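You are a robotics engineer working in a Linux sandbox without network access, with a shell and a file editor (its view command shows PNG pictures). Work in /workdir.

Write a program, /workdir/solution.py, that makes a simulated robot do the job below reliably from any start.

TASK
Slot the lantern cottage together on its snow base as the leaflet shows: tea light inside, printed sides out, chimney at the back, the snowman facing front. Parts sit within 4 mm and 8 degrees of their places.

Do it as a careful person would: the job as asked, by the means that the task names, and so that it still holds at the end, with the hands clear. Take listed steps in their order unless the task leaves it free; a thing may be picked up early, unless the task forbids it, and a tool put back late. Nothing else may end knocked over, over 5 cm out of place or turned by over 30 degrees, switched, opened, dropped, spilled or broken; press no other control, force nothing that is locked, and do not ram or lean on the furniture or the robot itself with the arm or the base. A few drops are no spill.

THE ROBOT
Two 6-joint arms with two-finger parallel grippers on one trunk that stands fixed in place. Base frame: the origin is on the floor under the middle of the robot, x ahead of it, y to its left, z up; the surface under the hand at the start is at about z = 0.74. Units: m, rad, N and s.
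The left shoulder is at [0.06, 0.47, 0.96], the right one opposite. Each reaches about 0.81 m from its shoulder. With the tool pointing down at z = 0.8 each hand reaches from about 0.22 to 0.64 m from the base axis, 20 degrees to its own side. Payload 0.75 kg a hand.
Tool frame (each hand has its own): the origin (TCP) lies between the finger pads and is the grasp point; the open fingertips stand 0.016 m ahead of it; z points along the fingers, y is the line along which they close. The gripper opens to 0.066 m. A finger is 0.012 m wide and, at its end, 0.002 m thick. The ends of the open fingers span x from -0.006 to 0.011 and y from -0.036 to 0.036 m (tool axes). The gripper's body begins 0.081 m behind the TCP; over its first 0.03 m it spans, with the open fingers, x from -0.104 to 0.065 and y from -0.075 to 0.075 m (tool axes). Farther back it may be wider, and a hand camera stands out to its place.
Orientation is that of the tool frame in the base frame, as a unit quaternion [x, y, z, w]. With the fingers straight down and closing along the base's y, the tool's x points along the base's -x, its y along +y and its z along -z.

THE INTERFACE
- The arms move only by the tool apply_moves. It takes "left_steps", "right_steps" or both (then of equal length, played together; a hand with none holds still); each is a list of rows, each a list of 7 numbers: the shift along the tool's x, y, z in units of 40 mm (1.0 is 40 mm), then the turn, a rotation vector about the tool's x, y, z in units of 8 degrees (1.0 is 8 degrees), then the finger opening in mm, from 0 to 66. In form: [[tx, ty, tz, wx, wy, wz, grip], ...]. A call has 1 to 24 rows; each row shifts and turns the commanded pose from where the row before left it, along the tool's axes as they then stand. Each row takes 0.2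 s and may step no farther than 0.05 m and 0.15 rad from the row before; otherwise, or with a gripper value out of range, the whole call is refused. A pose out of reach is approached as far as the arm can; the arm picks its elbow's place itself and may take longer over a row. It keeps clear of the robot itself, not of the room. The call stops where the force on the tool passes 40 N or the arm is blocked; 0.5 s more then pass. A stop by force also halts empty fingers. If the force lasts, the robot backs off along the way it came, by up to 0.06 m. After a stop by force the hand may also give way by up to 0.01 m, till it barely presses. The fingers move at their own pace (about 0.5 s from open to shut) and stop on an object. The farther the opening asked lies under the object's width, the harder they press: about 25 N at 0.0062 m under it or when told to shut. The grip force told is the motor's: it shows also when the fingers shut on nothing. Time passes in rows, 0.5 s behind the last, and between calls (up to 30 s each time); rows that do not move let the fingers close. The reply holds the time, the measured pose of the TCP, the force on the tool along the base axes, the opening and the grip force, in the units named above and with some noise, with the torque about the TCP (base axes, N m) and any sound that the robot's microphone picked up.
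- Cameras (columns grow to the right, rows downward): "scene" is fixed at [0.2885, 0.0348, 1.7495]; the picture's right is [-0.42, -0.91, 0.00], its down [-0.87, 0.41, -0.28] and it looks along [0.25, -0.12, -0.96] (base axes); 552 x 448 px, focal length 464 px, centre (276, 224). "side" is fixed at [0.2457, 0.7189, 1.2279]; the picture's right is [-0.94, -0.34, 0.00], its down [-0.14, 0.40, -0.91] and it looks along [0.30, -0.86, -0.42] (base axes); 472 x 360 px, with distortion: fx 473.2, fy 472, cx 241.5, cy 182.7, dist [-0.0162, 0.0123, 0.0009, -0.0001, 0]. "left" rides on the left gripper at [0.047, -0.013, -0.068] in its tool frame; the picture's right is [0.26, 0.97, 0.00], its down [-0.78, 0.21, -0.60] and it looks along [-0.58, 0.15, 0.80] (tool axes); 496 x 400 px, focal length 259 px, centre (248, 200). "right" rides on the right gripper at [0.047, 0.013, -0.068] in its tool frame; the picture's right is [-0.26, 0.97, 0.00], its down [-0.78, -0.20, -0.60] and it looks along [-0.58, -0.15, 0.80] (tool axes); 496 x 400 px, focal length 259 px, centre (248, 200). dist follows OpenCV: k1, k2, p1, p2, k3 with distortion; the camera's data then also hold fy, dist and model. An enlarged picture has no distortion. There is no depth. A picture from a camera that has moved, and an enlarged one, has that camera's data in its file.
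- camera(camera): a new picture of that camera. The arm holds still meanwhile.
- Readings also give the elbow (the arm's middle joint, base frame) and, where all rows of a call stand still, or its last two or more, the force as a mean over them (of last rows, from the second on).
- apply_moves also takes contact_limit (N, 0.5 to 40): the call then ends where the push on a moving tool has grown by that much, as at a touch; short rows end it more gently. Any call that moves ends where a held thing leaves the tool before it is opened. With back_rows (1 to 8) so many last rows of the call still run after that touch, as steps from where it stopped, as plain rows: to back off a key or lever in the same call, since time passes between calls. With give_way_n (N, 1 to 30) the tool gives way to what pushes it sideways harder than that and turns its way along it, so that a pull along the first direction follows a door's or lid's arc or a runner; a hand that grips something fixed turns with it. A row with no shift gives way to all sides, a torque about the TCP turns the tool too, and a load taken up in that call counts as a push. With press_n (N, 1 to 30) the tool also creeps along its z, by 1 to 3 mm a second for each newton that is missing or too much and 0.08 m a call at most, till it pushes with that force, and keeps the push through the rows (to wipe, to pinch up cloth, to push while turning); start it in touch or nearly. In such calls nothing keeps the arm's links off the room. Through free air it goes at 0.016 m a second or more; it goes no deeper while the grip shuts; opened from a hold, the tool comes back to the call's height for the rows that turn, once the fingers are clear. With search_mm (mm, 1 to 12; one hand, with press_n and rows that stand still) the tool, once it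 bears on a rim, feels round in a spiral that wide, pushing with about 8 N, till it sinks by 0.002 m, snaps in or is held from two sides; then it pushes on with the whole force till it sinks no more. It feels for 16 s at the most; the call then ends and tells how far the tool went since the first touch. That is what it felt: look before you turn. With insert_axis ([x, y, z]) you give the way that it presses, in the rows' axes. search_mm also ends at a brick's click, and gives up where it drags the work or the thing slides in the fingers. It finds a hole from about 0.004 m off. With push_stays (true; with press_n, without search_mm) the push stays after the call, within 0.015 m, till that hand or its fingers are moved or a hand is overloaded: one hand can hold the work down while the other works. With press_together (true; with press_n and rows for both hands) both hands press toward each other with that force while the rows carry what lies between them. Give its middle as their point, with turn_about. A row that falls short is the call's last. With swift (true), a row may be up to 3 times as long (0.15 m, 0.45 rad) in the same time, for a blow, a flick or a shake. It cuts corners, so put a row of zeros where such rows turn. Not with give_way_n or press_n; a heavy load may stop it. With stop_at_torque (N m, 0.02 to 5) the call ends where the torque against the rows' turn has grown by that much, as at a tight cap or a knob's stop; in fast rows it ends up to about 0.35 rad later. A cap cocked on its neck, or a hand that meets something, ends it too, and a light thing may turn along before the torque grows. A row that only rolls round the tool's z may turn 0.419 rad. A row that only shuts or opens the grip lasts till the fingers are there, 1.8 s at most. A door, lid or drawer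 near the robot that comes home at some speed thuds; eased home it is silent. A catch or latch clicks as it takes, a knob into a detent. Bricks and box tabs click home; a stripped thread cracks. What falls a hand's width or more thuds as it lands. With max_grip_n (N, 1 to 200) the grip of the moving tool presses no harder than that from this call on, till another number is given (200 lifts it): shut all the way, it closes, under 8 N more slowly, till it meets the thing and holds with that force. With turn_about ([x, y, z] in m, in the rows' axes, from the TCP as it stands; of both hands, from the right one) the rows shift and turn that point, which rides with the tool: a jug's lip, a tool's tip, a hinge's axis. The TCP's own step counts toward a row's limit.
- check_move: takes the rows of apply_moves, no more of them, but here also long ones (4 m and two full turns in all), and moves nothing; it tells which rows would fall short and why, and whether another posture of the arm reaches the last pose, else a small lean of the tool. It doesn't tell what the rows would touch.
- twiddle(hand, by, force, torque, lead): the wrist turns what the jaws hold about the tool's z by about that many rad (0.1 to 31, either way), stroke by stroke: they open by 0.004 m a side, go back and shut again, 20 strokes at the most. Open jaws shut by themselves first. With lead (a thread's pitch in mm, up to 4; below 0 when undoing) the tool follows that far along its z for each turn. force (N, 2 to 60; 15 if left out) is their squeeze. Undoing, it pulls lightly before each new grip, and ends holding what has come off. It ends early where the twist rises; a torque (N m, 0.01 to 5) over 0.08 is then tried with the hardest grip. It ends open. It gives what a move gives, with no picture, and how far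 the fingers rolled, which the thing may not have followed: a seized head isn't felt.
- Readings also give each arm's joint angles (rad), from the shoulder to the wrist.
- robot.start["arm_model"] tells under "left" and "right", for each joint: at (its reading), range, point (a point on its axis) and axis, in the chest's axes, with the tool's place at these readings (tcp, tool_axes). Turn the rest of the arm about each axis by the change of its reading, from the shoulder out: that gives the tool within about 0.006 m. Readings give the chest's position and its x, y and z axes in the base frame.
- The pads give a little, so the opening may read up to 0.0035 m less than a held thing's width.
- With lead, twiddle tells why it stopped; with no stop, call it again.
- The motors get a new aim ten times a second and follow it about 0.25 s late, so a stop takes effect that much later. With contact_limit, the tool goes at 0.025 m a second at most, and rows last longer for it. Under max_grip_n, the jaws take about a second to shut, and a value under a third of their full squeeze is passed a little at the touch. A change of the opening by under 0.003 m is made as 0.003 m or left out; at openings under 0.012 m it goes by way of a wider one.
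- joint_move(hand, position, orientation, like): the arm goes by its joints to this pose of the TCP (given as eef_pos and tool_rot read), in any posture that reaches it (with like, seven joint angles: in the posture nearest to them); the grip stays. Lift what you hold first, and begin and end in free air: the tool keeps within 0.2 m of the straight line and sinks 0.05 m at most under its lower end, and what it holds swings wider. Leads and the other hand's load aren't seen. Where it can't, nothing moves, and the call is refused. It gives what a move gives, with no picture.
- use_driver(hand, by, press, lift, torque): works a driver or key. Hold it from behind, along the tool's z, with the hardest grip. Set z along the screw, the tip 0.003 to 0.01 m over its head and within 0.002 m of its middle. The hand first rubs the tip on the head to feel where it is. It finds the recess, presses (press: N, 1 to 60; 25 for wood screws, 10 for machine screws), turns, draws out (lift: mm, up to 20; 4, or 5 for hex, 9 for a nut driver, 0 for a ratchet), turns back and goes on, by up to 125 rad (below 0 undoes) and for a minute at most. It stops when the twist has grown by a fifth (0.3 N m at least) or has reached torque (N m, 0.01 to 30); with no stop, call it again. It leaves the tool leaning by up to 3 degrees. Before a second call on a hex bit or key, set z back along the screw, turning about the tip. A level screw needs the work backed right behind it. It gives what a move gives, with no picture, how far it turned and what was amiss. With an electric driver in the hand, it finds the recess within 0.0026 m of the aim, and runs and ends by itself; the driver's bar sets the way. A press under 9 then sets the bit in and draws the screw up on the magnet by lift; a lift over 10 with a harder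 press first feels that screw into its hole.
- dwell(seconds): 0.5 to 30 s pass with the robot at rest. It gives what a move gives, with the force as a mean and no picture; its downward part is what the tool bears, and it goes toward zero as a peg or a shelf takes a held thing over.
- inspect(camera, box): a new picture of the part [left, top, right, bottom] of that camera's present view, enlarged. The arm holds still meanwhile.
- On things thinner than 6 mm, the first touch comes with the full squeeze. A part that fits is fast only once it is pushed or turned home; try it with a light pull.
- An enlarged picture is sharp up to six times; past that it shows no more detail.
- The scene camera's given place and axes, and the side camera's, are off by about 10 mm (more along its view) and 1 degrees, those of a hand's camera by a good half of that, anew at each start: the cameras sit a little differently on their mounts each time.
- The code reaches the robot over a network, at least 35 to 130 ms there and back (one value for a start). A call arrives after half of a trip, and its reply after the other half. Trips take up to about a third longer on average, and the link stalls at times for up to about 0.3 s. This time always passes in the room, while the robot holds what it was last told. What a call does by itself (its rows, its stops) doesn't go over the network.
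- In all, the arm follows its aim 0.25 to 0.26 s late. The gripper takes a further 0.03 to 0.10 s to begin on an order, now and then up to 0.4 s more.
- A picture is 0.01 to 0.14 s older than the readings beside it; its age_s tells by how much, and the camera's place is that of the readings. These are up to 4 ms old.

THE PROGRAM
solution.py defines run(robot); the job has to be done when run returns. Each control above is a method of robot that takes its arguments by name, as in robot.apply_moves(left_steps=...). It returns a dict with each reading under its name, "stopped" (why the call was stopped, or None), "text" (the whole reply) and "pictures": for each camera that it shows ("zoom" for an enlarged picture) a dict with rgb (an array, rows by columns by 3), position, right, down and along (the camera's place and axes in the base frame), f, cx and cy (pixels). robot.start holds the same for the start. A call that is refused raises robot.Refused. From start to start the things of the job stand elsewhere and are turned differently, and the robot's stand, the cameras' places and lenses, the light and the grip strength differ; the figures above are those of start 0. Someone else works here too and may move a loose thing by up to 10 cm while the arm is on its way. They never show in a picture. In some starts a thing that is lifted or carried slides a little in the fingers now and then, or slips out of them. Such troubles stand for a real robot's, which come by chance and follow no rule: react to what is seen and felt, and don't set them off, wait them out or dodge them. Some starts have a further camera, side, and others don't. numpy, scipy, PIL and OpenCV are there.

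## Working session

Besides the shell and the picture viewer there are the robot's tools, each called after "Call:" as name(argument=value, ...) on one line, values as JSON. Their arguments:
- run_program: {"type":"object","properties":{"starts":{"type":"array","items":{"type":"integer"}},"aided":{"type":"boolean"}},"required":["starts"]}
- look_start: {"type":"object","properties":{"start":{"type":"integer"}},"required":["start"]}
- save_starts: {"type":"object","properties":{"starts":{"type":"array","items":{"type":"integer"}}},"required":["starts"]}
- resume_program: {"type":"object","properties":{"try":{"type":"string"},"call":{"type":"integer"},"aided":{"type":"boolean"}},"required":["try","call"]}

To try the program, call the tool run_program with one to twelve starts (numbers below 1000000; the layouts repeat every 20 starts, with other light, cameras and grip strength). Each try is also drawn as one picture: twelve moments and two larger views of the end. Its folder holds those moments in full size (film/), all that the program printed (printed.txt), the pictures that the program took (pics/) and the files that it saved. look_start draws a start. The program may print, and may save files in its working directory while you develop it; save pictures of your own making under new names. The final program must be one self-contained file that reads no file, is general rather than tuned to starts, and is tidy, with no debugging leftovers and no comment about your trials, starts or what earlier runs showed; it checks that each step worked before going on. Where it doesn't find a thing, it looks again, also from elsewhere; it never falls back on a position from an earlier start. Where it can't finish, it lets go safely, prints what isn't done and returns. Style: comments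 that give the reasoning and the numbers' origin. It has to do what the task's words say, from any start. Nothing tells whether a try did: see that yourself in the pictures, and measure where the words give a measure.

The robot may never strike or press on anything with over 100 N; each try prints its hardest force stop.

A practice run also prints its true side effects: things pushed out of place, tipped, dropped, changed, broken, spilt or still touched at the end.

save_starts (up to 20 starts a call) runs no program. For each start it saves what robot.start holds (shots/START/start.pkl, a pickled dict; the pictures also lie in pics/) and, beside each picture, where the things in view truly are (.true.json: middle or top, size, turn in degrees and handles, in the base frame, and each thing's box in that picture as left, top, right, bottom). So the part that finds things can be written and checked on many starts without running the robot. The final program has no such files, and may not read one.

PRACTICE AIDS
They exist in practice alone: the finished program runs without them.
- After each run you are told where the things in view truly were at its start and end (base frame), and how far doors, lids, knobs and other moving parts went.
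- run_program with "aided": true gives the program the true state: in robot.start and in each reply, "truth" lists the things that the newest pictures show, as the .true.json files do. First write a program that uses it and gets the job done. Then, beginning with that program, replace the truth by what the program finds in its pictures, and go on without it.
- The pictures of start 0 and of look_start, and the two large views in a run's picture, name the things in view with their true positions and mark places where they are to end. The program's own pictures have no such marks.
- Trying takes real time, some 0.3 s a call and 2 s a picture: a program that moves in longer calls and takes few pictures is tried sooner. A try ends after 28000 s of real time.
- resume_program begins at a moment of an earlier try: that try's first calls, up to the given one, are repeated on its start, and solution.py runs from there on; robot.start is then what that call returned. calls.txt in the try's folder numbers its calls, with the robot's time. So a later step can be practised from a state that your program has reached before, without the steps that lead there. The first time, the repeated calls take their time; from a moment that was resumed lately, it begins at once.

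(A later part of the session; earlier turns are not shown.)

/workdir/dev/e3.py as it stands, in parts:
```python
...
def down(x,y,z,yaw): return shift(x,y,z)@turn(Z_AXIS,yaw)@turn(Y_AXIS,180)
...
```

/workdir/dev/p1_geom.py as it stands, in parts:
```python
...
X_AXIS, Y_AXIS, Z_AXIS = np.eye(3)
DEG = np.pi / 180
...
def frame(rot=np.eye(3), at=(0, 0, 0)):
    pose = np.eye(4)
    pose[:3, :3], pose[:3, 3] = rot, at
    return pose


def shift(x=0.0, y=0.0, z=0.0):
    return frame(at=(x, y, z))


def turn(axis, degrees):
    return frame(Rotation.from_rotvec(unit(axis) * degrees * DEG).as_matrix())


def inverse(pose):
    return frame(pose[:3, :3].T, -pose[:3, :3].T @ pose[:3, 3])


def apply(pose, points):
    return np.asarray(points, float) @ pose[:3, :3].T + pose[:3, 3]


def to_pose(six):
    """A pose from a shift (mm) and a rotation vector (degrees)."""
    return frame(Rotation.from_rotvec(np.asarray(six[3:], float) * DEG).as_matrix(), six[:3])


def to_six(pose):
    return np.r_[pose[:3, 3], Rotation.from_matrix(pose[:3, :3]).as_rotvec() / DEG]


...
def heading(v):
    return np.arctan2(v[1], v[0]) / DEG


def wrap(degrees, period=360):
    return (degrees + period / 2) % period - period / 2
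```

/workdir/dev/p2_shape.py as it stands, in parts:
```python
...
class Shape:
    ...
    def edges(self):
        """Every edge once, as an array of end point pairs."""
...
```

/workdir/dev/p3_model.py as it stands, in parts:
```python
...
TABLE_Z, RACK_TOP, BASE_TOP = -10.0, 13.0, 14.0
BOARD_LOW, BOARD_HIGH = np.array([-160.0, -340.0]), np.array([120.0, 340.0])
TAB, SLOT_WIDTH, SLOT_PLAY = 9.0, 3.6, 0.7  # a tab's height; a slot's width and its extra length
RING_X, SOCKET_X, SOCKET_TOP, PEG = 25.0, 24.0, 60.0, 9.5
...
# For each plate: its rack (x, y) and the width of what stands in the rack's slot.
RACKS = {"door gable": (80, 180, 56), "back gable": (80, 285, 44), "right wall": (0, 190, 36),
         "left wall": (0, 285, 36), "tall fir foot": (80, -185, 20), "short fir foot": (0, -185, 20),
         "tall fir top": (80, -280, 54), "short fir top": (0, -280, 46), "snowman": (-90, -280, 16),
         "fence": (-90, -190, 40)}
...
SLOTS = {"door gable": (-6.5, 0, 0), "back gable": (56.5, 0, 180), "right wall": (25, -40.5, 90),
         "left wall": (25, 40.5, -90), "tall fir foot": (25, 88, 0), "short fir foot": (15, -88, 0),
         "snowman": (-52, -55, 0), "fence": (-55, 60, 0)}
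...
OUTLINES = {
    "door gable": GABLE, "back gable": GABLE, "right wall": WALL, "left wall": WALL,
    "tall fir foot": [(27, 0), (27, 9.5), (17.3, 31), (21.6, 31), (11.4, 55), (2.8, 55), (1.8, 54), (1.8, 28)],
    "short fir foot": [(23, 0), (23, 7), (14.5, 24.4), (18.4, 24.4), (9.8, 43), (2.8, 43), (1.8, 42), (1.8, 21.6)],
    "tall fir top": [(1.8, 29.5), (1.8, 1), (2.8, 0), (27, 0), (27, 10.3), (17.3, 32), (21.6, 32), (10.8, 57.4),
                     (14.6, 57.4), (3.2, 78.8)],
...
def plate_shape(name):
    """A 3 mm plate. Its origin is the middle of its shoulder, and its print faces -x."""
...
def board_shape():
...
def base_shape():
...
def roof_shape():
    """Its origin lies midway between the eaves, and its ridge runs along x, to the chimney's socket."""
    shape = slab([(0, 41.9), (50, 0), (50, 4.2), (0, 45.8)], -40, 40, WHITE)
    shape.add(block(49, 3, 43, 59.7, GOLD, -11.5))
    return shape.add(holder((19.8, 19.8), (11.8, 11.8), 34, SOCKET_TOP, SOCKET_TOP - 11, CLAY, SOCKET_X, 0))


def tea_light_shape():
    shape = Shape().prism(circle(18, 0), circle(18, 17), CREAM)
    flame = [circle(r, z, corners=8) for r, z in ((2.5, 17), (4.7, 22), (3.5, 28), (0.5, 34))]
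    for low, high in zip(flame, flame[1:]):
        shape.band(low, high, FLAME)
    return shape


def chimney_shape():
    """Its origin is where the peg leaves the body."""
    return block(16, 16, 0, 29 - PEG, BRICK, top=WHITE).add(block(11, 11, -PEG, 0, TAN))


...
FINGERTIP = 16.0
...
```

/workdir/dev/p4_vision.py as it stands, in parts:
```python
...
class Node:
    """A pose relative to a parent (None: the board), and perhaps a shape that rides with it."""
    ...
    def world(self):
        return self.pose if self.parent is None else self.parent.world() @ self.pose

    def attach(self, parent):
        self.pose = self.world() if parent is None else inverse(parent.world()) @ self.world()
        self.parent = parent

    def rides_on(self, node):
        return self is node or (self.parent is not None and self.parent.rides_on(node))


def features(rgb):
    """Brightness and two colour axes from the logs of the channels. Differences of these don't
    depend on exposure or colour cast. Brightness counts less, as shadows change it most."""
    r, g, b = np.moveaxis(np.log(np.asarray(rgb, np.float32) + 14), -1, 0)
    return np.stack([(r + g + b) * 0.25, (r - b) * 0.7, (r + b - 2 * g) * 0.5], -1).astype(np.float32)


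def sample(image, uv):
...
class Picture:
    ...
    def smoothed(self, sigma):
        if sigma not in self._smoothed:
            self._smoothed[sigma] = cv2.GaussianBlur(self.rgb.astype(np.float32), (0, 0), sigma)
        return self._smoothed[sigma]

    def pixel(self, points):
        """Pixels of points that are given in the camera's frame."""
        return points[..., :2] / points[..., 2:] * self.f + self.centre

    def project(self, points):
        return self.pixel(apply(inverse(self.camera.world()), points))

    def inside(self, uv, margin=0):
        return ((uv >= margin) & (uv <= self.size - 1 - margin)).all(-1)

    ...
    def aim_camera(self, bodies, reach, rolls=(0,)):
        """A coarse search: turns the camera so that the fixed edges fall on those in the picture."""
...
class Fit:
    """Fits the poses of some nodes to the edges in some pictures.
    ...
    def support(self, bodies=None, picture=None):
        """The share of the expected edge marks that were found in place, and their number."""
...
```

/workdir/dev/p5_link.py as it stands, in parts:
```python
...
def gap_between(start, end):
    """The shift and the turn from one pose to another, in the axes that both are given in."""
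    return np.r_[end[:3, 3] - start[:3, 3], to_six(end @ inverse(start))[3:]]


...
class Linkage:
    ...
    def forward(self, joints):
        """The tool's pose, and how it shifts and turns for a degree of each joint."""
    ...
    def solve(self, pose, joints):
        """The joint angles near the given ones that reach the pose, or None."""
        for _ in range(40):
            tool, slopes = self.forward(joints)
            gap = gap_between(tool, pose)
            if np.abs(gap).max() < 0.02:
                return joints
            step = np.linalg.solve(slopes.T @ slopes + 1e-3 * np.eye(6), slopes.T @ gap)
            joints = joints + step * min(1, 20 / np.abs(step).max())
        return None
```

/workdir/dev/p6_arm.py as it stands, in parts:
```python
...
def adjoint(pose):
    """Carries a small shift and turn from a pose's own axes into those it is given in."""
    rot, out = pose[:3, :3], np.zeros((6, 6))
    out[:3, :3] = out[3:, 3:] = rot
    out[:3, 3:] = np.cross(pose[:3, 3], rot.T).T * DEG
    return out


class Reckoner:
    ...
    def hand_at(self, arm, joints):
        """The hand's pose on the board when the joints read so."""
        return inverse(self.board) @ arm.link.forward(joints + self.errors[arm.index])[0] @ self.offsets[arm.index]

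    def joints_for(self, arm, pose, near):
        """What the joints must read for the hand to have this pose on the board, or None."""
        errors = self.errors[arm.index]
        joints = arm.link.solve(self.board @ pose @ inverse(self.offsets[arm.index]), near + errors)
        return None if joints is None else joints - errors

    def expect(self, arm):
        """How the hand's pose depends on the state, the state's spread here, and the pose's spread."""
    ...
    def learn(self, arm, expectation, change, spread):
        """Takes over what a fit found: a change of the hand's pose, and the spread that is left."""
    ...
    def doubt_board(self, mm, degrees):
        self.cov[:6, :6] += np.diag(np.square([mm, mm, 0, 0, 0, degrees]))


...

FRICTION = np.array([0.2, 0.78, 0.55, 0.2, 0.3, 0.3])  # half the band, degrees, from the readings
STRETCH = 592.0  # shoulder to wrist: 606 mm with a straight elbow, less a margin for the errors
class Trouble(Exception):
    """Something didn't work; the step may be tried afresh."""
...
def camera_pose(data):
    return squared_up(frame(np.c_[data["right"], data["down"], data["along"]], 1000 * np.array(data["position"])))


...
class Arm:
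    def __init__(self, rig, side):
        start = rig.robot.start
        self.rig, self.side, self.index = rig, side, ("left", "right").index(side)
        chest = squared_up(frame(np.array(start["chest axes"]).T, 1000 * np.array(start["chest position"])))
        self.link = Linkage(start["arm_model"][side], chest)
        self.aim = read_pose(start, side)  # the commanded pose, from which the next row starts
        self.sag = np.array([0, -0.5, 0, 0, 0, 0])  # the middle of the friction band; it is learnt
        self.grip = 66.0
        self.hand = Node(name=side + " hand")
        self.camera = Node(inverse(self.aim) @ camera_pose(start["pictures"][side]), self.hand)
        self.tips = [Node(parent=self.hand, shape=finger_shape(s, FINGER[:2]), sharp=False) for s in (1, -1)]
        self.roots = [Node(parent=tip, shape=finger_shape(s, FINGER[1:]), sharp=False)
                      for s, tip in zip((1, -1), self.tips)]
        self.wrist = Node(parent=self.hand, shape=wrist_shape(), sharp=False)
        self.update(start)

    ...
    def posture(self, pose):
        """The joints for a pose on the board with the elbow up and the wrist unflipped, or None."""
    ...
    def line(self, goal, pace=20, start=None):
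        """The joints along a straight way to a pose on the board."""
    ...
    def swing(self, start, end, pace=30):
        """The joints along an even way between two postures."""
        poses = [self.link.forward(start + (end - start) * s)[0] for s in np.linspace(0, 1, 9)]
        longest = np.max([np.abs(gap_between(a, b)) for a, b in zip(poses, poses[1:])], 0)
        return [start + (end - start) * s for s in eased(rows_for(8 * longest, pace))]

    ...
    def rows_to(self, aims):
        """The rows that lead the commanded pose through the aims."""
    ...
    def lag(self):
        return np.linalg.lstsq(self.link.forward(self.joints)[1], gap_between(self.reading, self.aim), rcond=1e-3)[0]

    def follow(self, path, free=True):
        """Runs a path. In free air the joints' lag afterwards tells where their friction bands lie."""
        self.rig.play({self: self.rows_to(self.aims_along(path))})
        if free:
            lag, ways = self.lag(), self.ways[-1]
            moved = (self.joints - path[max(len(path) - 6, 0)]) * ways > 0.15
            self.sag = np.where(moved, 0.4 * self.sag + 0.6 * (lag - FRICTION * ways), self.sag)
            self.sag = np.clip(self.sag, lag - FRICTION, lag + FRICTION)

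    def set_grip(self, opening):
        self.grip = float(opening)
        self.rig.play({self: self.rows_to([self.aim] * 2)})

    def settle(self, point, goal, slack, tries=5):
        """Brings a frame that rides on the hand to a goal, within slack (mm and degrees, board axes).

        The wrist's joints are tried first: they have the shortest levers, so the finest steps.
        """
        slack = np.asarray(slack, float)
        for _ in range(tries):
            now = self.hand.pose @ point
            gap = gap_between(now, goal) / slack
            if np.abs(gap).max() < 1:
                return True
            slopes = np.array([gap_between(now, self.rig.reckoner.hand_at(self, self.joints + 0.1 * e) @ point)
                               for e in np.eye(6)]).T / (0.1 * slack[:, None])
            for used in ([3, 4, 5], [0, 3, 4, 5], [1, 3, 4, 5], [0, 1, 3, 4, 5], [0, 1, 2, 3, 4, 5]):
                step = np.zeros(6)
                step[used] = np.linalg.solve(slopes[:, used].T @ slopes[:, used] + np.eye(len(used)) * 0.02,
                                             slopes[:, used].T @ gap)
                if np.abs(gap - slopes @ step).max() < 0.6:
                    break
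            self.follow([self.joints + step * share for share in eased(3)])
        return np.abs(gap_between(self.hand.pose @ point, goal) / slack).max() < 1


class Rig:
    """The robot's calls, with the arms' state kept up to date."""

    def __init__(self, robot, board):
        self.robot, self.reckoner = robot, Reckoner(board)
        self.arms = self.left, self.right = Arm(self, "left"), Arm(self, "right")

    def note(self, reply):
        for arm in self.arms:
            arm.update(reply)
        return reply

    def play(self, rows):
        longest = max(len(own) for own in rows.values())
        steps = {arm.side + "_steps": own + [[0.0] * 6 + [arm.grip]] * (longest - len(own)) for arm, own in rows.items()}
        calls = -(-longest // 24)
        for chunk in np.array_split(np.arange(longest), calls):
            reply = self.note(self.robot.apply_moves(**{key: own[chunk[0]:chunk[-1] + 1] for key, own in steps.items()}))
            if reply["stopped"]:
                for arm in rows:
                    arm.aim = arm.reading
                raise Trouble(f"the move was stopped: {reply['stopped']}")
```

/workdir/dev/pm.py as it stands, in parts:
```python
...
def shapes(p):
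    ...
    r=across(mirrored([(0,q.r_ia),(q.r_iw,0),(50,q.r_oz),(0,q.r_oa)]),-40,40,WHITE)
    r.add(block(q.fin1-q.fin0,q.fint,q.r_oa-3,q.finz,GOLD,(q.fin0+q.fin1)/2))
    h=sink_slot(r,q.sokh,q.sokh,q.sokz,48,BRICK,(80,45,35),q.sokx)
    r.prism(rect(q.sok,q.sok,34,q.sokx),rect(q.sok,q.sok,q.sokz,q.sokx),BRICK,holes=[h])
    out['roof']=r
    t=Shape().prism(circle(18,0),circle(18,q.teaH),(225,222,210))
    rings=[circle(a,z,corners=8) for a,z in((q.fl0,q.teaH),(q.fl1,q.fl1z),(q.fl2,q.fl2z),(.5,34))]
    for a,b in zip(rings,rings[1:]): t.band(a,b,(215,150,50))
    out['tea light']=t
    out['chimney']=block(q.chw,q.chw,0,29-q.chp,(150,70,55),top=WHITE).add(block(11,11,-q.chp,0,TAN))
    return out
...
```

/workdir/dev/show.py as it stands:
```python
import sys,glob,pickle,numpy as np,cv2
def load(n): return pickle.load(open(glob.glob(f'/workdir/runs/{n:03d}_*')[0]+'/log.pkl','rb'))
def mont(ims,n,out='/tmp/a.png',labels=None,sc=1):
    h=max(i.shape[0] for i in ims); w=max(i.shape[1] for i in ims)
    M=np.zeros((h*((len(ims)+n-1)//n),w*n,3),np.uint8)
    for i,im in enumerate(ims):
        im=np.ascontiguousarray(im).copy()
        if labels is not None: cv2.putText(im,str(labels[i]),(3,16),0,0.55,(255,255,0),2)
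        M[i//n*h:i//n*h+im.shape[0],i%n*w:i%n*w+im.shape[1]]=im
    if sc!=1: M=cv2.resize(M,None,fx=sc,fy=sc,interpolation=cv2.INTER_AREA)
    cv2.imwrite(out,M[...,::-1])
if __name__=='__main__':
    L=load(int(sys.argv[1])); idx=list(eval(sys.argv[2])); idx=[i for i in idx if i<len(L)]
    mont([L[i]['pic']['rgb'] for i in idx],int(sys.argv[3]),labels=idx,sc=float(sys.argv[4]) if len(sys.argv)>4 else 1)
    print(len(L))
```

```bash
cd /workdir; python3 - <<'EOF'
s=open('dev/p6_arm.py').read()
s=s.replace("FRICTION = np.array([0.2, 0.78, 0.55, 0.2, 0.3, 0.3])","FRICTION = np.array([0.16, 0.75, 0.25, 0.12, 0.15, 0.2])")
old=s[s.index("    def settle(self"):s.index("class Rig:")]
new='''    def nudged(self, joints, point, place):
        """The joints that bring a point of the hand to a place nearby, with three joints alone.

        Joints that stay put add no friction errors, and the wrist has the shortest levers.
        """
        joints = joints.copy()
        for _ in range(2):
            spots = [apply(self.rig.reckoner.hand_at(self, joints + step), point)
                     for step in np.r_[np.zeros((1, 6)), 0.1 * np.eye(6)]]
            slopes = (np.array(spots[1:]) - spots[0]).T / 0.1
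            for used in ([1, 3, 4], [1, 2, 3], [1, 2, 4], [0, 1, 2]):
                if np.linalg.svd(slopes[:, used])[1][-1] > 2.2:  # mm a degree
                    break
            joints[used] += np.linalg.solve(slopes[:, used], place - spots[0])
        return joints

    def settle(self, point, place, slack, tries=6):
        """Brings a point of the hand down to a place, within slack sideways.

        A stroke lands within about 0.4 mm of the last like it, so it is repeated with a trim.
        """
        target = np.array(place, float)
        for _ in range(tries):
            above = self.nudged(self.joints, point, target + 5 * Z_AXIS)
            end = self.nudged(above, point, target)
            self.follow([self.joints, above, above + 0.01 * (end - above), (above + end) / 2, end], learn=False)
            miss = place - apply(self.hand.pose, point)
            if np.abs(miss[:2]).max() < slack and abs(miss[2]) < 1.5:
                return True
            target += 0.7 * miss
        return False

    def sink(self, point, depth, aside=(0, 0)):
        """Carries on downward from the commanded pose, so that the joints keep their lag."""
        spot, joints, aims = apply(self.hand.pose, point), self.joints, []
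        lag = self.lag()
        for share in np.linspace(0, 1, int(abs(depth) / 2.6) + 2)[1:]:
            joints = self.nudged(joints, point, spot + share * np.r_[aside, -depth])
            aims.append(self.link.forward(joints + lag)[0])
        self.rig.play({self: self.rows_to(aims)})

    def relax(self):
        """Takes the push off whatever the hand holds or touches."""
        self.rig.play({self: self.rows_to([self.link.forward(self.joints + self.sag)[0]] * 2)})


'''
s=s.replace(old,new)
s=s.replace("def follow(self, path, free=True):","def follow(self, path, learn=True):").replace("        if free:\n","        if learn:\n")
s=s.replace("""        return np.linalg.lstsq(self.link.forward(self.joints)[1], gap_between(self.reading, self.aim), rcond=1e-3)[0]
""","""        aimed = self.link.solve(self.aim, self.joints)
        return self.sag if aimed is None else aimed - self.joints
""")
open('dev/p6_arm.py','w').write(s)
s=open('dev/p5_link.py').read()
s=s.replace("np.abs(gap).max() < 0.02","np.abs(gap).max() < 0.005")
open('dev/p5_link.py','w').write(s)
EOF
cat > dev/p7_scene.py <<'EOF'
# ---------------------------------------------------------------------------------------------
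# What is known of the scene, and how pictures keep it up to date.
# ---------------------------------------------------------------------------------------------

BOARD_Z = 750.0  # the table at 740 mm and the board's 10 mm; the fits refine it
FLAT = [1, 1, 0.05, 0.05, 0.05, 1]  # the freedom of a thing that lies on a level surface


def pointing_down(x, y, z, yaw):
    return shift(x, y, z) @ turn(Z_AXIS, yaw) @ turn(Y_AXIS, 180)


def find_board(shots):
    """The board's rough pose in the base frame: the blue field with the white base in it."""
    pitch, corner = 5, np.array([-100.0, -900.0])
    grid = np.stack(np.meshgrid(np.arange(240), np.arange(360), indexing="ij"), -1) * pitch + corner
    ground = np.concatenate([grid, np.full((*grid.shape[:2], 1), BOARD_Z)], -1)
    votes = np.zeros(grid.shape[:2], np.float32)
    for data in shots:
        picture = Picture(data, Node(camera_pose(data)))
        points = apply(inverse(picture.camera.pose), ground)
        uv = picture.pixel(np.where(points[..., 2:] > 1, points, [1e3, 1e3, 1]))
        colours = sample(picture.smoothed(1.0), uv)
        told = picture.inside(uv) & (colours.max(-1) > 60)  # the black robot tells nothing
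        votes += np.where(features(colours)[..., 1] < -0.17, 1, -1) * told
    span = np.stack(np.meshgrid(*[np.arange(-90, 91) * pitch] * 2, indexing="ij"), -1)
    best = []
    for yaw in range(-30, 31, 3):
        own = span @ turn(Z_AXIS, yaw)[:2, :2]
        beyond = np.maximum(BOARD_LOW - own, own - BOARD_HIGH).max(-1)
        blue = (beyond < 0) & (np.abs(own) > (75, 122)).any(-1)
        scores = cv2.filter2D(votes, -1, np.where(blue, 1, -0.6 * (beyond < 30)).astype(np.float32),
                              borderType=cv2.BORDER_CONSTANT)
        best.append((scores.max(), yaw, *grid.reshape(-1, 2)[scores.argmax()]))
    score, yaw, x, y = max(best)
    return shift(x, y, BOARD_Z) @ turn(Z_AXIS, yaw) if score > 1500 else None  # 6000 cells are blue


class Part(Node):
    """A part of the kit.

    goals: its poses on its support, any of which will do. gates: the heights over the goal at
    which it meets a slot or a rim on the way down. grips: the hand's poses in its own frame.
    """

    def __init__(self, name, shape, support, goals, gates, grips, opening):
        super().__init__(shape=shape, name=name)
        self.support, self.goals, self.gates, self.grips, self.opening = support, goals, gates, grips, opening
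        self.known = self.placed = False


def make_parts(base):
    parts = {}

    def add(name, *more):
        parts[name] = Part(name, *more)
        return parts[name]

    def plate(name, support, goals, gates, depth):
        shape = plate_shape(name)
        height = shape.edges()[..., 2].max() - depth + FINGERTIP
        part = add(name, shape, support, goals, gates, [pointing_down(0, 0, height, yaw) for yaw in (90, -90)], 28)
        part.pose, part.known = shift(*RACKS[name][:2], RACK_TOP if name in SLOTS else 3), True

    def slotted(name, depth):
        x, y, yaw = SLOTS[name]
        plate(name, base, [shift(x, y, BASE_TOP) @ turn(Z_AXIS, yaw)], [TAB], depth)

    # They are listed in the leaflet's order.
    add("tea light", tea_light_shape(), base, [shift(RING_X, 0, BASE_TOP) @ turn(Z_AXIS, a) for a in range(0, 360, 45)],
        [4.5], [pointing_down(0, 0, 7 + FINGERTIP, a) for a in range(0, 360, 15)], 58)
    for name, depth in (("door gable", 30), ("back gable", 30), ("right wall", 22), ("left wall", 22)):
        slotted(name, depth)
    roof = add("roof", roof_shape(), base, [shift(RING_X, 0, BASE_TOP + 54)], [4],
               [pointing_down(1, 0, 48 + FINGERTIP, a) for a in (0, 180)], 24)
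    add("chimney", chimney_shape(), roof, [shift(SOCKET_X, 0, SOCKET_TOP) @ turn(Z_AXIS, a) for a in range(0, 360, 90)],
        [PEG], [pointing_down(0, 0, 4 + FINGERTIP, a) for a in range(0, 360, 90)], 40)
    for name in ("tall fir foot", "short fir foot"):
        slotted(name, 24)
    for size in ("tall", "short"):
        outline = OUTLINES[size + " fir foot"]
        plate(size + " fir top", parts[size + " fir foot"], [turn(Z_AXIS, a) for a in (90, -90)],
              [outline[-3][1], outline[-1][1]], 32)
    slotted("snowman", 26)
    slotted("fence", 20)
    return parts


class Scene:
    def __init__(self, rig):
        self.rig, self.robot, self.reckoner = rig, rig.robot, rig.reckoner
        self.board, self.base = Node(shape=board_shape()), Node(shape=base_shape())
        self.parts = make_parts(self.base)

    def things(self):
        return [self.board, self.base] + [part for part in self.parts.values() if part.known]

    def bodies(self, viewer=None):
        hands = [node for arm in self.rig.arms for node in arm.tips + arm.roots + [arm.wrist] * (arm is not viewer)]
        return self.things() + hands

    def snap(self, arm, point=None, zoom=1):
        """A picture of a hand's camera, enlarged around a point of the board's frame if one is given."""
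        if point is None:
            reply = self.rig.note(self.robot.camera(camera=arm.side))
            return Picture(reply["pictures"][arm.side], arm.camera)
        view = Picture(self.robot.start["pictures"][arm.side], arm.camera)
        half = view.size / (2 * zoom)
        middle = np.clip(view.project(point), half, view.size - half)
        box = [int(round(v)) for v in (*(middle - half), *(middle + half))]
        return Picture(self.robot.inspect(camera=arm.side, box=box)["pictures"]["zoom"], arm.camera)

    def calibrate(self, arm):
        """Finds how the camera sits relative to the fingers, from their edges at three openings."""
        spread = np.diag(np.square([5, 5, 5, 0.7, 0.7, 0.7]))
        for tip in arm.tips:
            tip.sharp = True
        for opening, zoom, reaches in ((66, 1, (28, 16, 8, 4, 3)), (36, 2.2, (14, 7, 4)), (12, 2.6, (12, 6, 4))):
            arm.set_grip(opening)
            picture = self.snap(arm, None if zoom == 1 else arm.hand.pose[:3, 3], zoom)
            bodies = [Node(body.world(), None, body.shape, sharp=False) for body in self.things()]
            fit = Fit([picture], bodies + arm.tips + arm.roots, {arm.camera: spread}, reaches)
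            spread = fit.spread(arm.camera)
        for tip in arm.tips:
            tip.sharp = False
        arm.set_grip(66)
        return fit.support()[0] > 0.5

    def register(self, arm, picture, parts=None):
        """Fits the hand, the base and some parts (with their sigmas) to a picture. None if it fails."""
        expectation = self.reckoner.expect(arm)
        free = {arm.hand: expectation[2], self.base: np.multiply(FLAT, [0.4, 0.4, 1, 1, 1, 0.15]), **(parts or {})}
        prior, mount = {node: node.pose.copy() for node in free}, arm.camera.pose.copy()
        bodies = self.bodies(arm)
        fixed = [body for body in self.things() if not body.rides_on(arm.hand) and body not in (parts or {})]
        sigmas = np.sqrt(np.diag(expectation[2]))
        doubt = 2.5 * picture.f * (sigmas[:2].max() / arm.camera.world()[2, 3] + sigmas[3:].max() * DEG)  # px
        near = int(6 + picture.f / 130)
        for search in (doubt, 2 * doubt + 2 * near):
            if search > 1.3 * near:
                roll = 2 * sigmas[5] + 1
                picture.aim_camera(bodies, int(min(search, 110)), np.linspace(-roll, roll, 2 * int(roll / 2) + 1)
                                   if roll > 2 else (0,))
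                arm.hand.pose, arm.camera.pose = arm.camera.world() @ inverse(mount), mount.copy()
            rounds = (2 * near,) * int(search > 4 * near) + (near, near // 2 + 1, 3)
            fit = Fit([picture], bodies, free, rounds, prior)
            share, hits = fit.support(fixed)
            if share > 0.62 and hits > 20:
                change = to_six(inverse(prior[arm.hand]) @ arm.hand.pose)
                self.reckoner.learn(arm, expectation, change, fit.spread(arm.hand))
                return fit
            for node, pose in prior.items():
                node.pose = pose.copy()
        return None

    def look(self, arm, parts=None, point=None, zoom=1):
        for _ in range(2):
            fit = self.register(arm, self.snap(arm, point, zoom), parts)
            if fit:
                return fit
            self.reckoner.doubt_board(3, 0.5)
        raise Trouble("the board isn't seen where it should be")

    def obstacles(self, ignore=()):
        """A search tree of the surfaces that stand up from the board."""
        points = np.concatenate([apply(body.world(), body.shape.points()) for body in self.things()
                                 if body not in ignore])
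        return cKDTree(points[points[:, 2] > 1])

    def hull(self, arm, opening, held=()):
        """Points on the gripper and on what it holds, in its own frame."""
        points = [arm.wrist.shape.points(10)] + [apply(part.pose, part.shape.points()) for part in held]
        for sign, tip, root in zip((1, -1), arm.tips, arm.roots):
            points += [node.shape.points() + (0, sign * opening / 2, 0) for node in (tip, root)]
        return np.concatenate(points)


def room(tree, pose, points, enough=25):
    """How far the points of a body in this pose keep from the obstacles, up to enough."""
    return min(tree.query(apply(pose, points), distance_upper_bound=enough)[0].min(), enough)


EOF
cat > dev/p8_skills.py <<'EOF'
# ---------------------------------------------------------------------------------------------
# Handling the parts.
# ---------------------------------------------------------------------------------------------

MARGIN = 17.0  # kept from everything on the way: the readings' errors and the arm's lag
HOVER = 3.0  # over a slot's mouth for the last look


class Hands:
    def __init__(self, scene):
        self.scene, self.rig = scene, scene.rig

    def held(self, arm):
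        return [part for part in self.scene.parts.values() if part.parent is arm.hand]

    def travel(self, arm, goal):
        """Rises as far as the things on the way demand, swings over, and comes down to the goal."""
        held, reckoner = self.held(arm), self.rig.reckoner
        tree = self.scene.obstacles(held)
        hull = self.scene.hull(arm, max(arm.opening, arm.grip), held)
        here = arm.hand.pose
        for height in min(here[2, 3], goal[2, 3]) + np.arange(0, 260, 10):
            ends = [shift(z=max(height - pose[2, 3], 0)) @ pose for pose in (here, goal)]
            start = arm.joints if height <= here[2, 3] else reckoner.joints_for(arm, ends[0], arm.joints)
            end = arm.posture(ends[1])
            if start is None or end is None:
                continue
            poses = (reckoner.hand_at(arm, start + (end - start) * s) for s in np.linspace(0, 1, 31))
            if all(apply(pose, hull)[:, 2].min() > BASE_TOP + MARGIN and room(tree, pose, hull) > MARGIN
                   for pose in poses):
                path = arm.line(ends[0]) if height > here[2, 3] else [arm.joints]
                path += arm.swing(path[-1], end)[1:]
                if height > goal[2, 3]:
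                    path += arm.line(goal, start=path[-1])[1:]
                return arm.follow(path)
        raise Trouble(f"there is no clear way for the {arm.side} arm")

    def park(self, arm):
        """Out to its own side, where it hides nothing and the other arm has room."""
        spot = pointing_down(330, arm.link.shoulder[1] * 0.9, BOARD_Z + 250, 0)
        self.travel(arm, inverse(self.rig.reckoner.board) @ spot)

    def choose(self, arm, part):
        """The grip and the goal that the arm reaches with the most room around the gripper."""
        tree, hull = self.scene.obstacles([part]), self.scene.hull(arm, part.opening)
        options = []
        for grip in part.grips:
            at = part.world() @ grip
            first = arm.posture(shift(z=45) @ at)
            if first is None:
                continue
            for goal in part.goals:
                to = part.support.world() @ goal @ grip
                last = arm.posture(shift(z=max(part.gates) + 20) @ to)
                if last is not None:
                    space = min(room(tree, at, hull), 14) + room(tree, to, arm.wrist.shape.points())
                    options.append((space - 0.02 * max(abs(first[5]), abs(last[5])), len(options), grip, goal))
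        if not options:
            raise Trouble(f"the {arm.side} arm can't bring the {part.name} to its place")
        return max(options)[2:]

    def take(self, arm, part, grip):
        scene = self.scene
        arm.grip = part.opening
        self.travel(arm, part.world() @ grip @ shift(z=-45))
        fit = scene.look(arm, {part: [0.5, 0.5, 0.3, 0.3, 1.5, 0.5]})
        arm.follow(arm.line(part.world() @ grip, 10))
        if np.abs(gap_between(arm.hand.pose, part.world() @ grip)[:2]).max() > 1.5:
            arm.settle(np.zeros(3), (part.world() @ grip)[:3, 3], 1.2, 3)
        arm.set_grip(0)
        part.attach(arm.hand)
        # The pads square it up and centre it; it keeps what they leave free.
        off = to_six(part.pose @ grip)
        part.pose = to_pose(off * [1, 0, 1, 0, 1, 0]) @ inverse(grip)
        arm.follow(arm.line(shift(z=30) @ arm.hand.pose, 6))
        self.check_hold(arm, part)

    def in_hand_spread(self, part, scale=1.0):
        """A held part may slide and turn between the pads, but hardly across them."""
        carry = adjoint(inverse(part.pose))
        return carry @ np.diag(np.square(np.multiply([1.5, 0.3, 1.5, 0.4, 1.5, 0.5], scale))) @ carry.T

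    def check_hold(self, arm, part, point=None, zoom=1):
        fit = self.scene.look(arm, {part: self.in_hand_spread(part)}, point, zoom)
        return fit

    def seat(self, arm, part, goal):
        """Lowers the held part through its gates until it sits."""
        def target(height):
            return shift(z=height) @ part.support.world() @ goal

        def miss():
            return gap_between(part.world(), target(0))

        top = part.gates[0]
        aside = target(0)[:3, 0] * (-12 if "wall" in part.name else 0)
        self.travel(arm, shift(*aside) @ target(top + 14) @ inverse(part.pose))
        self.check_hold(arm, part)
        if aside.any():
            arm.follow(arm.line(shift(*aside) @ target(top + 5) @ inverse(part.pose), 5))
        arm.follow(arm.line(target(top + HOVER + 2) @ inverse(part.pose), 4))
        for gate in part.gates:
            for attempt in range(6):
                tip = apply(target(0), [0, 0, 0])
                self.check_hold(arm, part, tip + gate * Z_AXIS * (gate > TAB), 2.8)
                point = apply(part.pose, [0, 0, -min(gate, TAB)])
                low = part.world()[2, 3] - apply(arm.hand.pose, point)[2]
                arm.settle(point, target(gate + HOVER - low)[:3, 3], 0.55)
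                for _ in range(3):
                    arm.sink(point, np.clip(-miss()[2] - gate + 4, 2.5, 8), 0.5 * miss()[:2])
                    if -miss()[2] < gate - 2.3:
                        break
                else:
                    arm.follow(arm.line(shift(z=HOVER) @ arm.hand.pose, 3), learn=False)
                    continue
                break
            else:
                raise Trouble(f"the {part.name} doesn't go in")
            if gate != part.gates[-1]:
                arm.sink(point, -miss()[2] - part.gates[-1] - HOVER, 0.5 * miss()[:2])
        arm.sink(point, -miss()[2] + 2.5)
        for _ in range(2):
            if -miss()[2] > 0.8:
                arm.sink(point, 3)
        arm.relax()
        arm.set_grip(part.opening)
        part.attach(None)
        arm.follow(arm.line(shift(z=50) @ arm.hand.pose, 12))
        self.scene.look(arm, {part: [1, 1, 1, 1.5, 1.5, 1.5]})
        part.placed = True
        return miss()

    def rack_grip(self, arm, move):
        """Where this hand holds the board while it slides: at one of the racks, clear of the parts."""
        options, hull = [], self.scene.hull(arm, 30)
        for name, (x, y, width) in RACKS.items():
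            if y * arm.link.shoulder[1] < 0:
                continue
            tree = self.scene.obstacles([self.scene.board, self.scene.parts[name]])
            own = self.scene.obstacles([self.scene.board])
            for yaw, lean in ((a, b) for a in (90, -90) for b in (0, 12, 24)):
                tips = shift(x, y + np.sign(y) * width / 4 * (lean > 0), 4) @ turn(X_AXIS, -lean * np.sign(y))
                grip = tips @ pointing_down(0, 0, FINGERTIP, yaw)
                postures = [arm.posture(place @ grip @ shift(z=-back)) for place in (np.eye(4), move) for back in (0, 75)]
                if all(joints is not None for joints in postures):
                    space = min(room(tree, grip, hull), room(own, grip, arm.wrist.shape.points()), 18)
                    # Racks far apart steer best, and near the board's middle line they twist it least.
                    liking = abs(y) / 40 - abs(x + 20) / 50 - lean / 8 - abs(postures[0][5]) / 100
                    options.append((space + liking, len(options), grip))
        if not options:
            raise Trouble(f"the {arm.side} hand reaches no rack to slide the board by")
        return max(options)[2]

    def slide(self, goal):
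        """Slides the board to a pose in the base frame, with a rack in each hand."""
        reckoner, arms = self.rig.reckoner, self.rig.arms
        grips = {arm: self.rack_grip(arm, inverse(reckoner.board) @ goal) for arm in arms}
        for arm, grip in grips.items():
            arm.grip = 32
            self.travel(arm, grip @ shift(z=-75))
            self.scene.look(arm)
            arm.follow(arm.line(grip @ shift(z=-12), 14))
            arm.follow(arm.line(grip, 4))
        for arm in arms:
            arm.grip = 0
        self.rig.play({arm: arm.rows_to([arm.aim] * 3) for arm in arms})
        holds = {arm: arm.hand.pose.copy() for arm in arms}

        def moved():
            """How the board has moved, as the fingertips tell."""
            (a, b), (c, d) = ([apply(pose, [0, 0, FINGERTIP - 5]) for pose in poses]
                              for poses in (holds.values(), [arm.hand.pose for arm in arms]))
            rot = turn(Z_AXIS, wrap(heading(d - c) - heading(b - a)))
            return shift(*((c + d) / 2 - apply(rot, (a + b) / 2))[:2]) @ rot

        whole = gap_between(np.eye(4), inverse(reckoner.board) @ goal) * [1, 1, 0, 0, 0, 1]
        legs = int(np.linalg.norm(whole[:2]) / 70) + 1
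        leads = {arm: arm.sag.copy() for arm in arms}
        paths = {arm: [arm.joints] for arm in arms}
        for leg in range(legs + 2):
            for arm in arms:
                shares = np.linspace(min(leg / legs, 1), min((leg + 1) / legs, 1), 9 if leg < legs else 4)[1:]
                path = paths[arm] = paths[arm][-1:]
                for share in shares:
                    path.append(reckoner.joints_for(arm, to_pose(whole * share) @ holds[arm], path[-1]))
            rows = {}
            for arm in arms:
                before = arm.lag()
                rows[arm] = arm.rows_to([arm.link.forward(joints + before + (leads[arm] - before) * min(k / 3, 1))[0]
                                         for k, joints in enumerate(paths[arm]) if k])
            self.rig.play(rows)
            for arm in arms:
                leads[arm] = arm.sag + np.clip(leads[arm] - arm.sag + 0.6 * (paths[arm][-1] - arm.joints), -6, 6)
            print("leg", leg, to_six(moved()), whole, *[x for arm in arms for x in (paths[arm][-1] - arm.joints, arm.force)])
            if leg >= legs - 1 and np.abs(to_six(moved()) - whole).max() < 6:
                break
        for arm in arms:
            arm.relax()
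        reckoner.board = reckoner.board @ moved()
        reckoner.doubt_board(4, 0.7)
        for arm in arms:
            arm.grip = 32
        self.rig.play({arm: arm.rows_to([arm.aim] * 3) for arm in arms})
        for arm in arms:
            arm.follow(arm.line(arm.hand.pose @ shift(z=-75), 14))
            self.scene.look(arm)


EOF
sed -i 's/p\[1-6\]_/p[1-9]_/' dev/dv.py
cat > /tmp/t.py <<'EOF'
exec(open('/workdir/dev/dv.py').read())
import json
for i in range(20):
    s=pickle.load(open(f'/workdir/shots/{i}/start.pkl','rb')); t=time.time()
    tr=[x for x in json.load(open(f'/workdir/shots/{i}/pics/000_scene.true.json'))['things'] if x['name']=='snow base'][0]['centre']
    out=[]
    for use in (['scene'],['scene','left','right'],['scene','side','left','right']):
        B=find_board([s['pictures'][k] for k in use]); out.append(None if B is None else (to_six(B)[[0,1,5]]-[tr[0]*1000,tr[1]*1000,0]).round())
    print(i,*out,round(time.time()-t,1))
EOF
python3 /tmp/t.py
```

```text
0 [-10.  20.   0.] [-10.  20.   0.] [-5. 10.  0.] 1.9
1 [30.  5.  0.] [30. 10.  0.] [30. 10.  0.] 1.8
2 [-15.  15.   0.] [-10.  10.   0.] [-10.  -5.   0.] 1.7
3 [-15. -30.   0.] [-15. -15.   0.] [-5. -5.  0.] 1.8
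4 [20. 20.  0.] [-10.  15.   0.] [-5. 15.  0.] 1.8
5 [0. 5. 0.] [0. 5. 0.] [0. 5. 0.] 1.7
6 [25.  0.  0.] [-20.   0.   0.] [5. 0. 0.] 1.7
7 [0. 0. 0.] [0. 0. 0.] [5. 0. 0.] 1.7
8 [ 10. -10.   0.] [ 10. -10.   0.] [0. 5. 0.] 1.8
9 [10. 20.  0.] [5. 5. 0.] [5. 5. 0.] 1.8
10 [-5. 10.  0.] [0. 5. 0.] [ 5. 10.  0.] 1.7
11 [20.  5.  0.] [15.  5.  0.] [-5.  5.  3.] 1.8
12 [-5. -5.  0.] [-5.  5.  0.] [0. 0. 0.] 1.7
13 [ 10. -15.   0.] [ 10. -10.   0.] [  5. -10.   0.] 1.7
14 [-5. -5.  0.] [-5.  0.  0.] [-10.   5.   0.] 1.7
15 [-20. -10.   0.] [-15.  -5.   0.] [-5.  0.  0.] 1.8
16 None None [  5. -10.   0.] 1.7Traceback (most recent call last):
  File "/tmp/t.py", line 5, in <module>
    tr=[x for x in json.load(open(f'/workdir/shots/{i}/pics/000_scene.true.json'))['things'] if x['name']=='snow base'][0]['centre']
       ~~~~~~~~~~~~~~~~~~~~~~~~~~~~~~~~~~~~~~~~~~~~~~~~~~~~~~~~~~~~~~~~~~~~~~~~~~~~~~~~~~~~~~~~~~~~~~~~~~~~~~~~~~~~~~~~^^^
IndexError: list index out of range
```

```bash
cd /workdir; cat >> dev/dv.py <<'EOF'
BASES={0:(570,-40),1:(420,-40),2:(470,-90),3:(520,-40),7:(520,-140),10:(470,-140),13:(520,-40),18:(520,-40),14:(470,-90),16:(470,-90),15:(520,-90),17:(570,-40),19:(420,-90)}
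def base_of(i): return BASES.get(i%20,(470,-40))
EOF
cat > /tmp/t.py <<'EOF'
exec(open('/workdir/dev/dv.py').read())
for i in range(20):
    s=pickle.load(open(f'/workdir/shots/{i}/start.pkl','rb')); out=[]
    for k in ('scene','left','right'):
        im=cv2.GaussianBlur(s['pictures'][k]['rgb'],(0,0),1); f=features(im)[...,1][im.max(-1)>60]
        out.append(np.percentile(f,[.5,2,5,50,90]))
    print(i,*out)
EOF
python3 /tmp/t.py; python3 - <<'EOF'
import sys; sys.path.insert(0,'/workdir/dev')
from show import *
mont([pickle.load(open(f'/workdir/shots/{i}/start.pkl','rb'))['pictures'][k]['rgb'] for i in (16,17,6) for k in ('scene','left','right')],3,sc=.8)
EOF
```

```text
0 [-0.34 -0.34 -0.33  0.08  0.32] [-0.23 -0.23 -0.22  0.36  0.43] [-0.28 -0.27 -0.27  0.12  0.38]
1 [-0.36 -0.35 -0.34  0.01  0.29] [-0.38 -0.37 -0.37 -0.    0.27] [-0.36 -0.35 -0.35  0.03  0.32]
2 [-0.3  -0.3  -0.29  0.13  0.36] [-0.33 -0.33 -0.33  0.06  0.32] [-0.32 -0.31 -0.31  0.06  0.36]
3 [-0.3  -0.29 -0.29  0.1   0.35] [-0.28 -0.27 -0.27  0.27  0.38] [-0.3  -0.3  -0.29  0.08  0.37]
4 [-0.28 -0.27  0.    0.07  0.34] [-0.26 -0.26 -0.26  0.12  0.38] [-0.27 -0.27 -0.26  0.1   0.39]
5 [-0.33 -0.32 -0.31  0.05  0.33] [-0.32 -0.31 -0.31  0.07  0.33] [-0.36 -0.36 -0.35  0.01  0.31]
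6 [-0.32 -0.31 -0.31  0.05  0.34] [-0.29 -0.29 -0.29  0.08  0.34] [-0.33 -0.33 -0.32  0.05  0.34]
7 [-0.31 -0.3  -0.3   0.07  0.35] [-0.35 -0.34 -0.34  0.09  0.31] [-0.32 -0.31 -0.31  0.06  0.35]
8 [-0.29 -0.29 -0.28  0.08  0.36] [-0.3  -0.3  -0.29  0.07  0.34] [-0.29 -0.28 -0.28  0.08  0.39]
9 [-0.27 -0.27 -0.26  0.07  0.36] [-0.25 -0.25 -0.24  0.12  0.4 ] [-0.27 -0.26 -0.26  0.1   0.41]
10 [-0.29 -0.28 -0.27  0.09  0.37] [-0.29 -0.29 -0.28  0.1   0.36] [-0.29 -0.28 -0.28  0.09  0.39]
11 [-0.31 -0.3  -0.29  0.07  0.33] [-0.31 -0.3  -0.3   0.07  0.33] [-0.36 -0.35 -0.35  0.03  0.3 ]
12 [-0.26 -0.25 -0.25  0.1   0.39] [-0.29 -0.28 -0.28  0.16  0.37] [-0.36 -0.35 -0.35  0.01  0.31]
13 [-0.28 -0.28 -0.27  0.08  0.36] [-0.29 -0.29 -0.29  0.25  0.36] [-0.31 -0.31 -0.3   0.07  0.37]
14 [-0.26 -0.26 -0.25  0.12  0.39] [-0.26 -0.25 -0.25  0.14  0.4 ] [-0.26 -0.26 -0.25  0.12  0.42]
15 [-0.33 -0.32 -0.29  0.1   0.34] [-0.26 -0.26 -0.25  0.13  0.39] [-0.32 -0.32 -0.31  0.05  0.35]
16 [-0.16 -0.15 -0.15  0.2   0.49] [-0.26 -0.26 -0.25  0.12  0.39] [-0.26 -0.25 -0.25  0.11  0.41]
17 [-0.29 -0.29 -0.28  0.08  0.36] [-0.07  0.05  0.06  0.3   0.41] [-0.28 -0.28 -0.28  0.13  0.37]
18 [-0.23 -0.23 -0.22  0.13  0.42] [-0.29 -0.29 -0.28  0.27  0.37] [-0.27 -0.26 -0.26  0.11  0.39]
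19 [-0.3  -0.29 -0.28  0.07  0.36] [-0.31 -0.31 -0.3   0.06  0.34] [-0.27 -0.26 -0.26  0.11  0.4 ]
```

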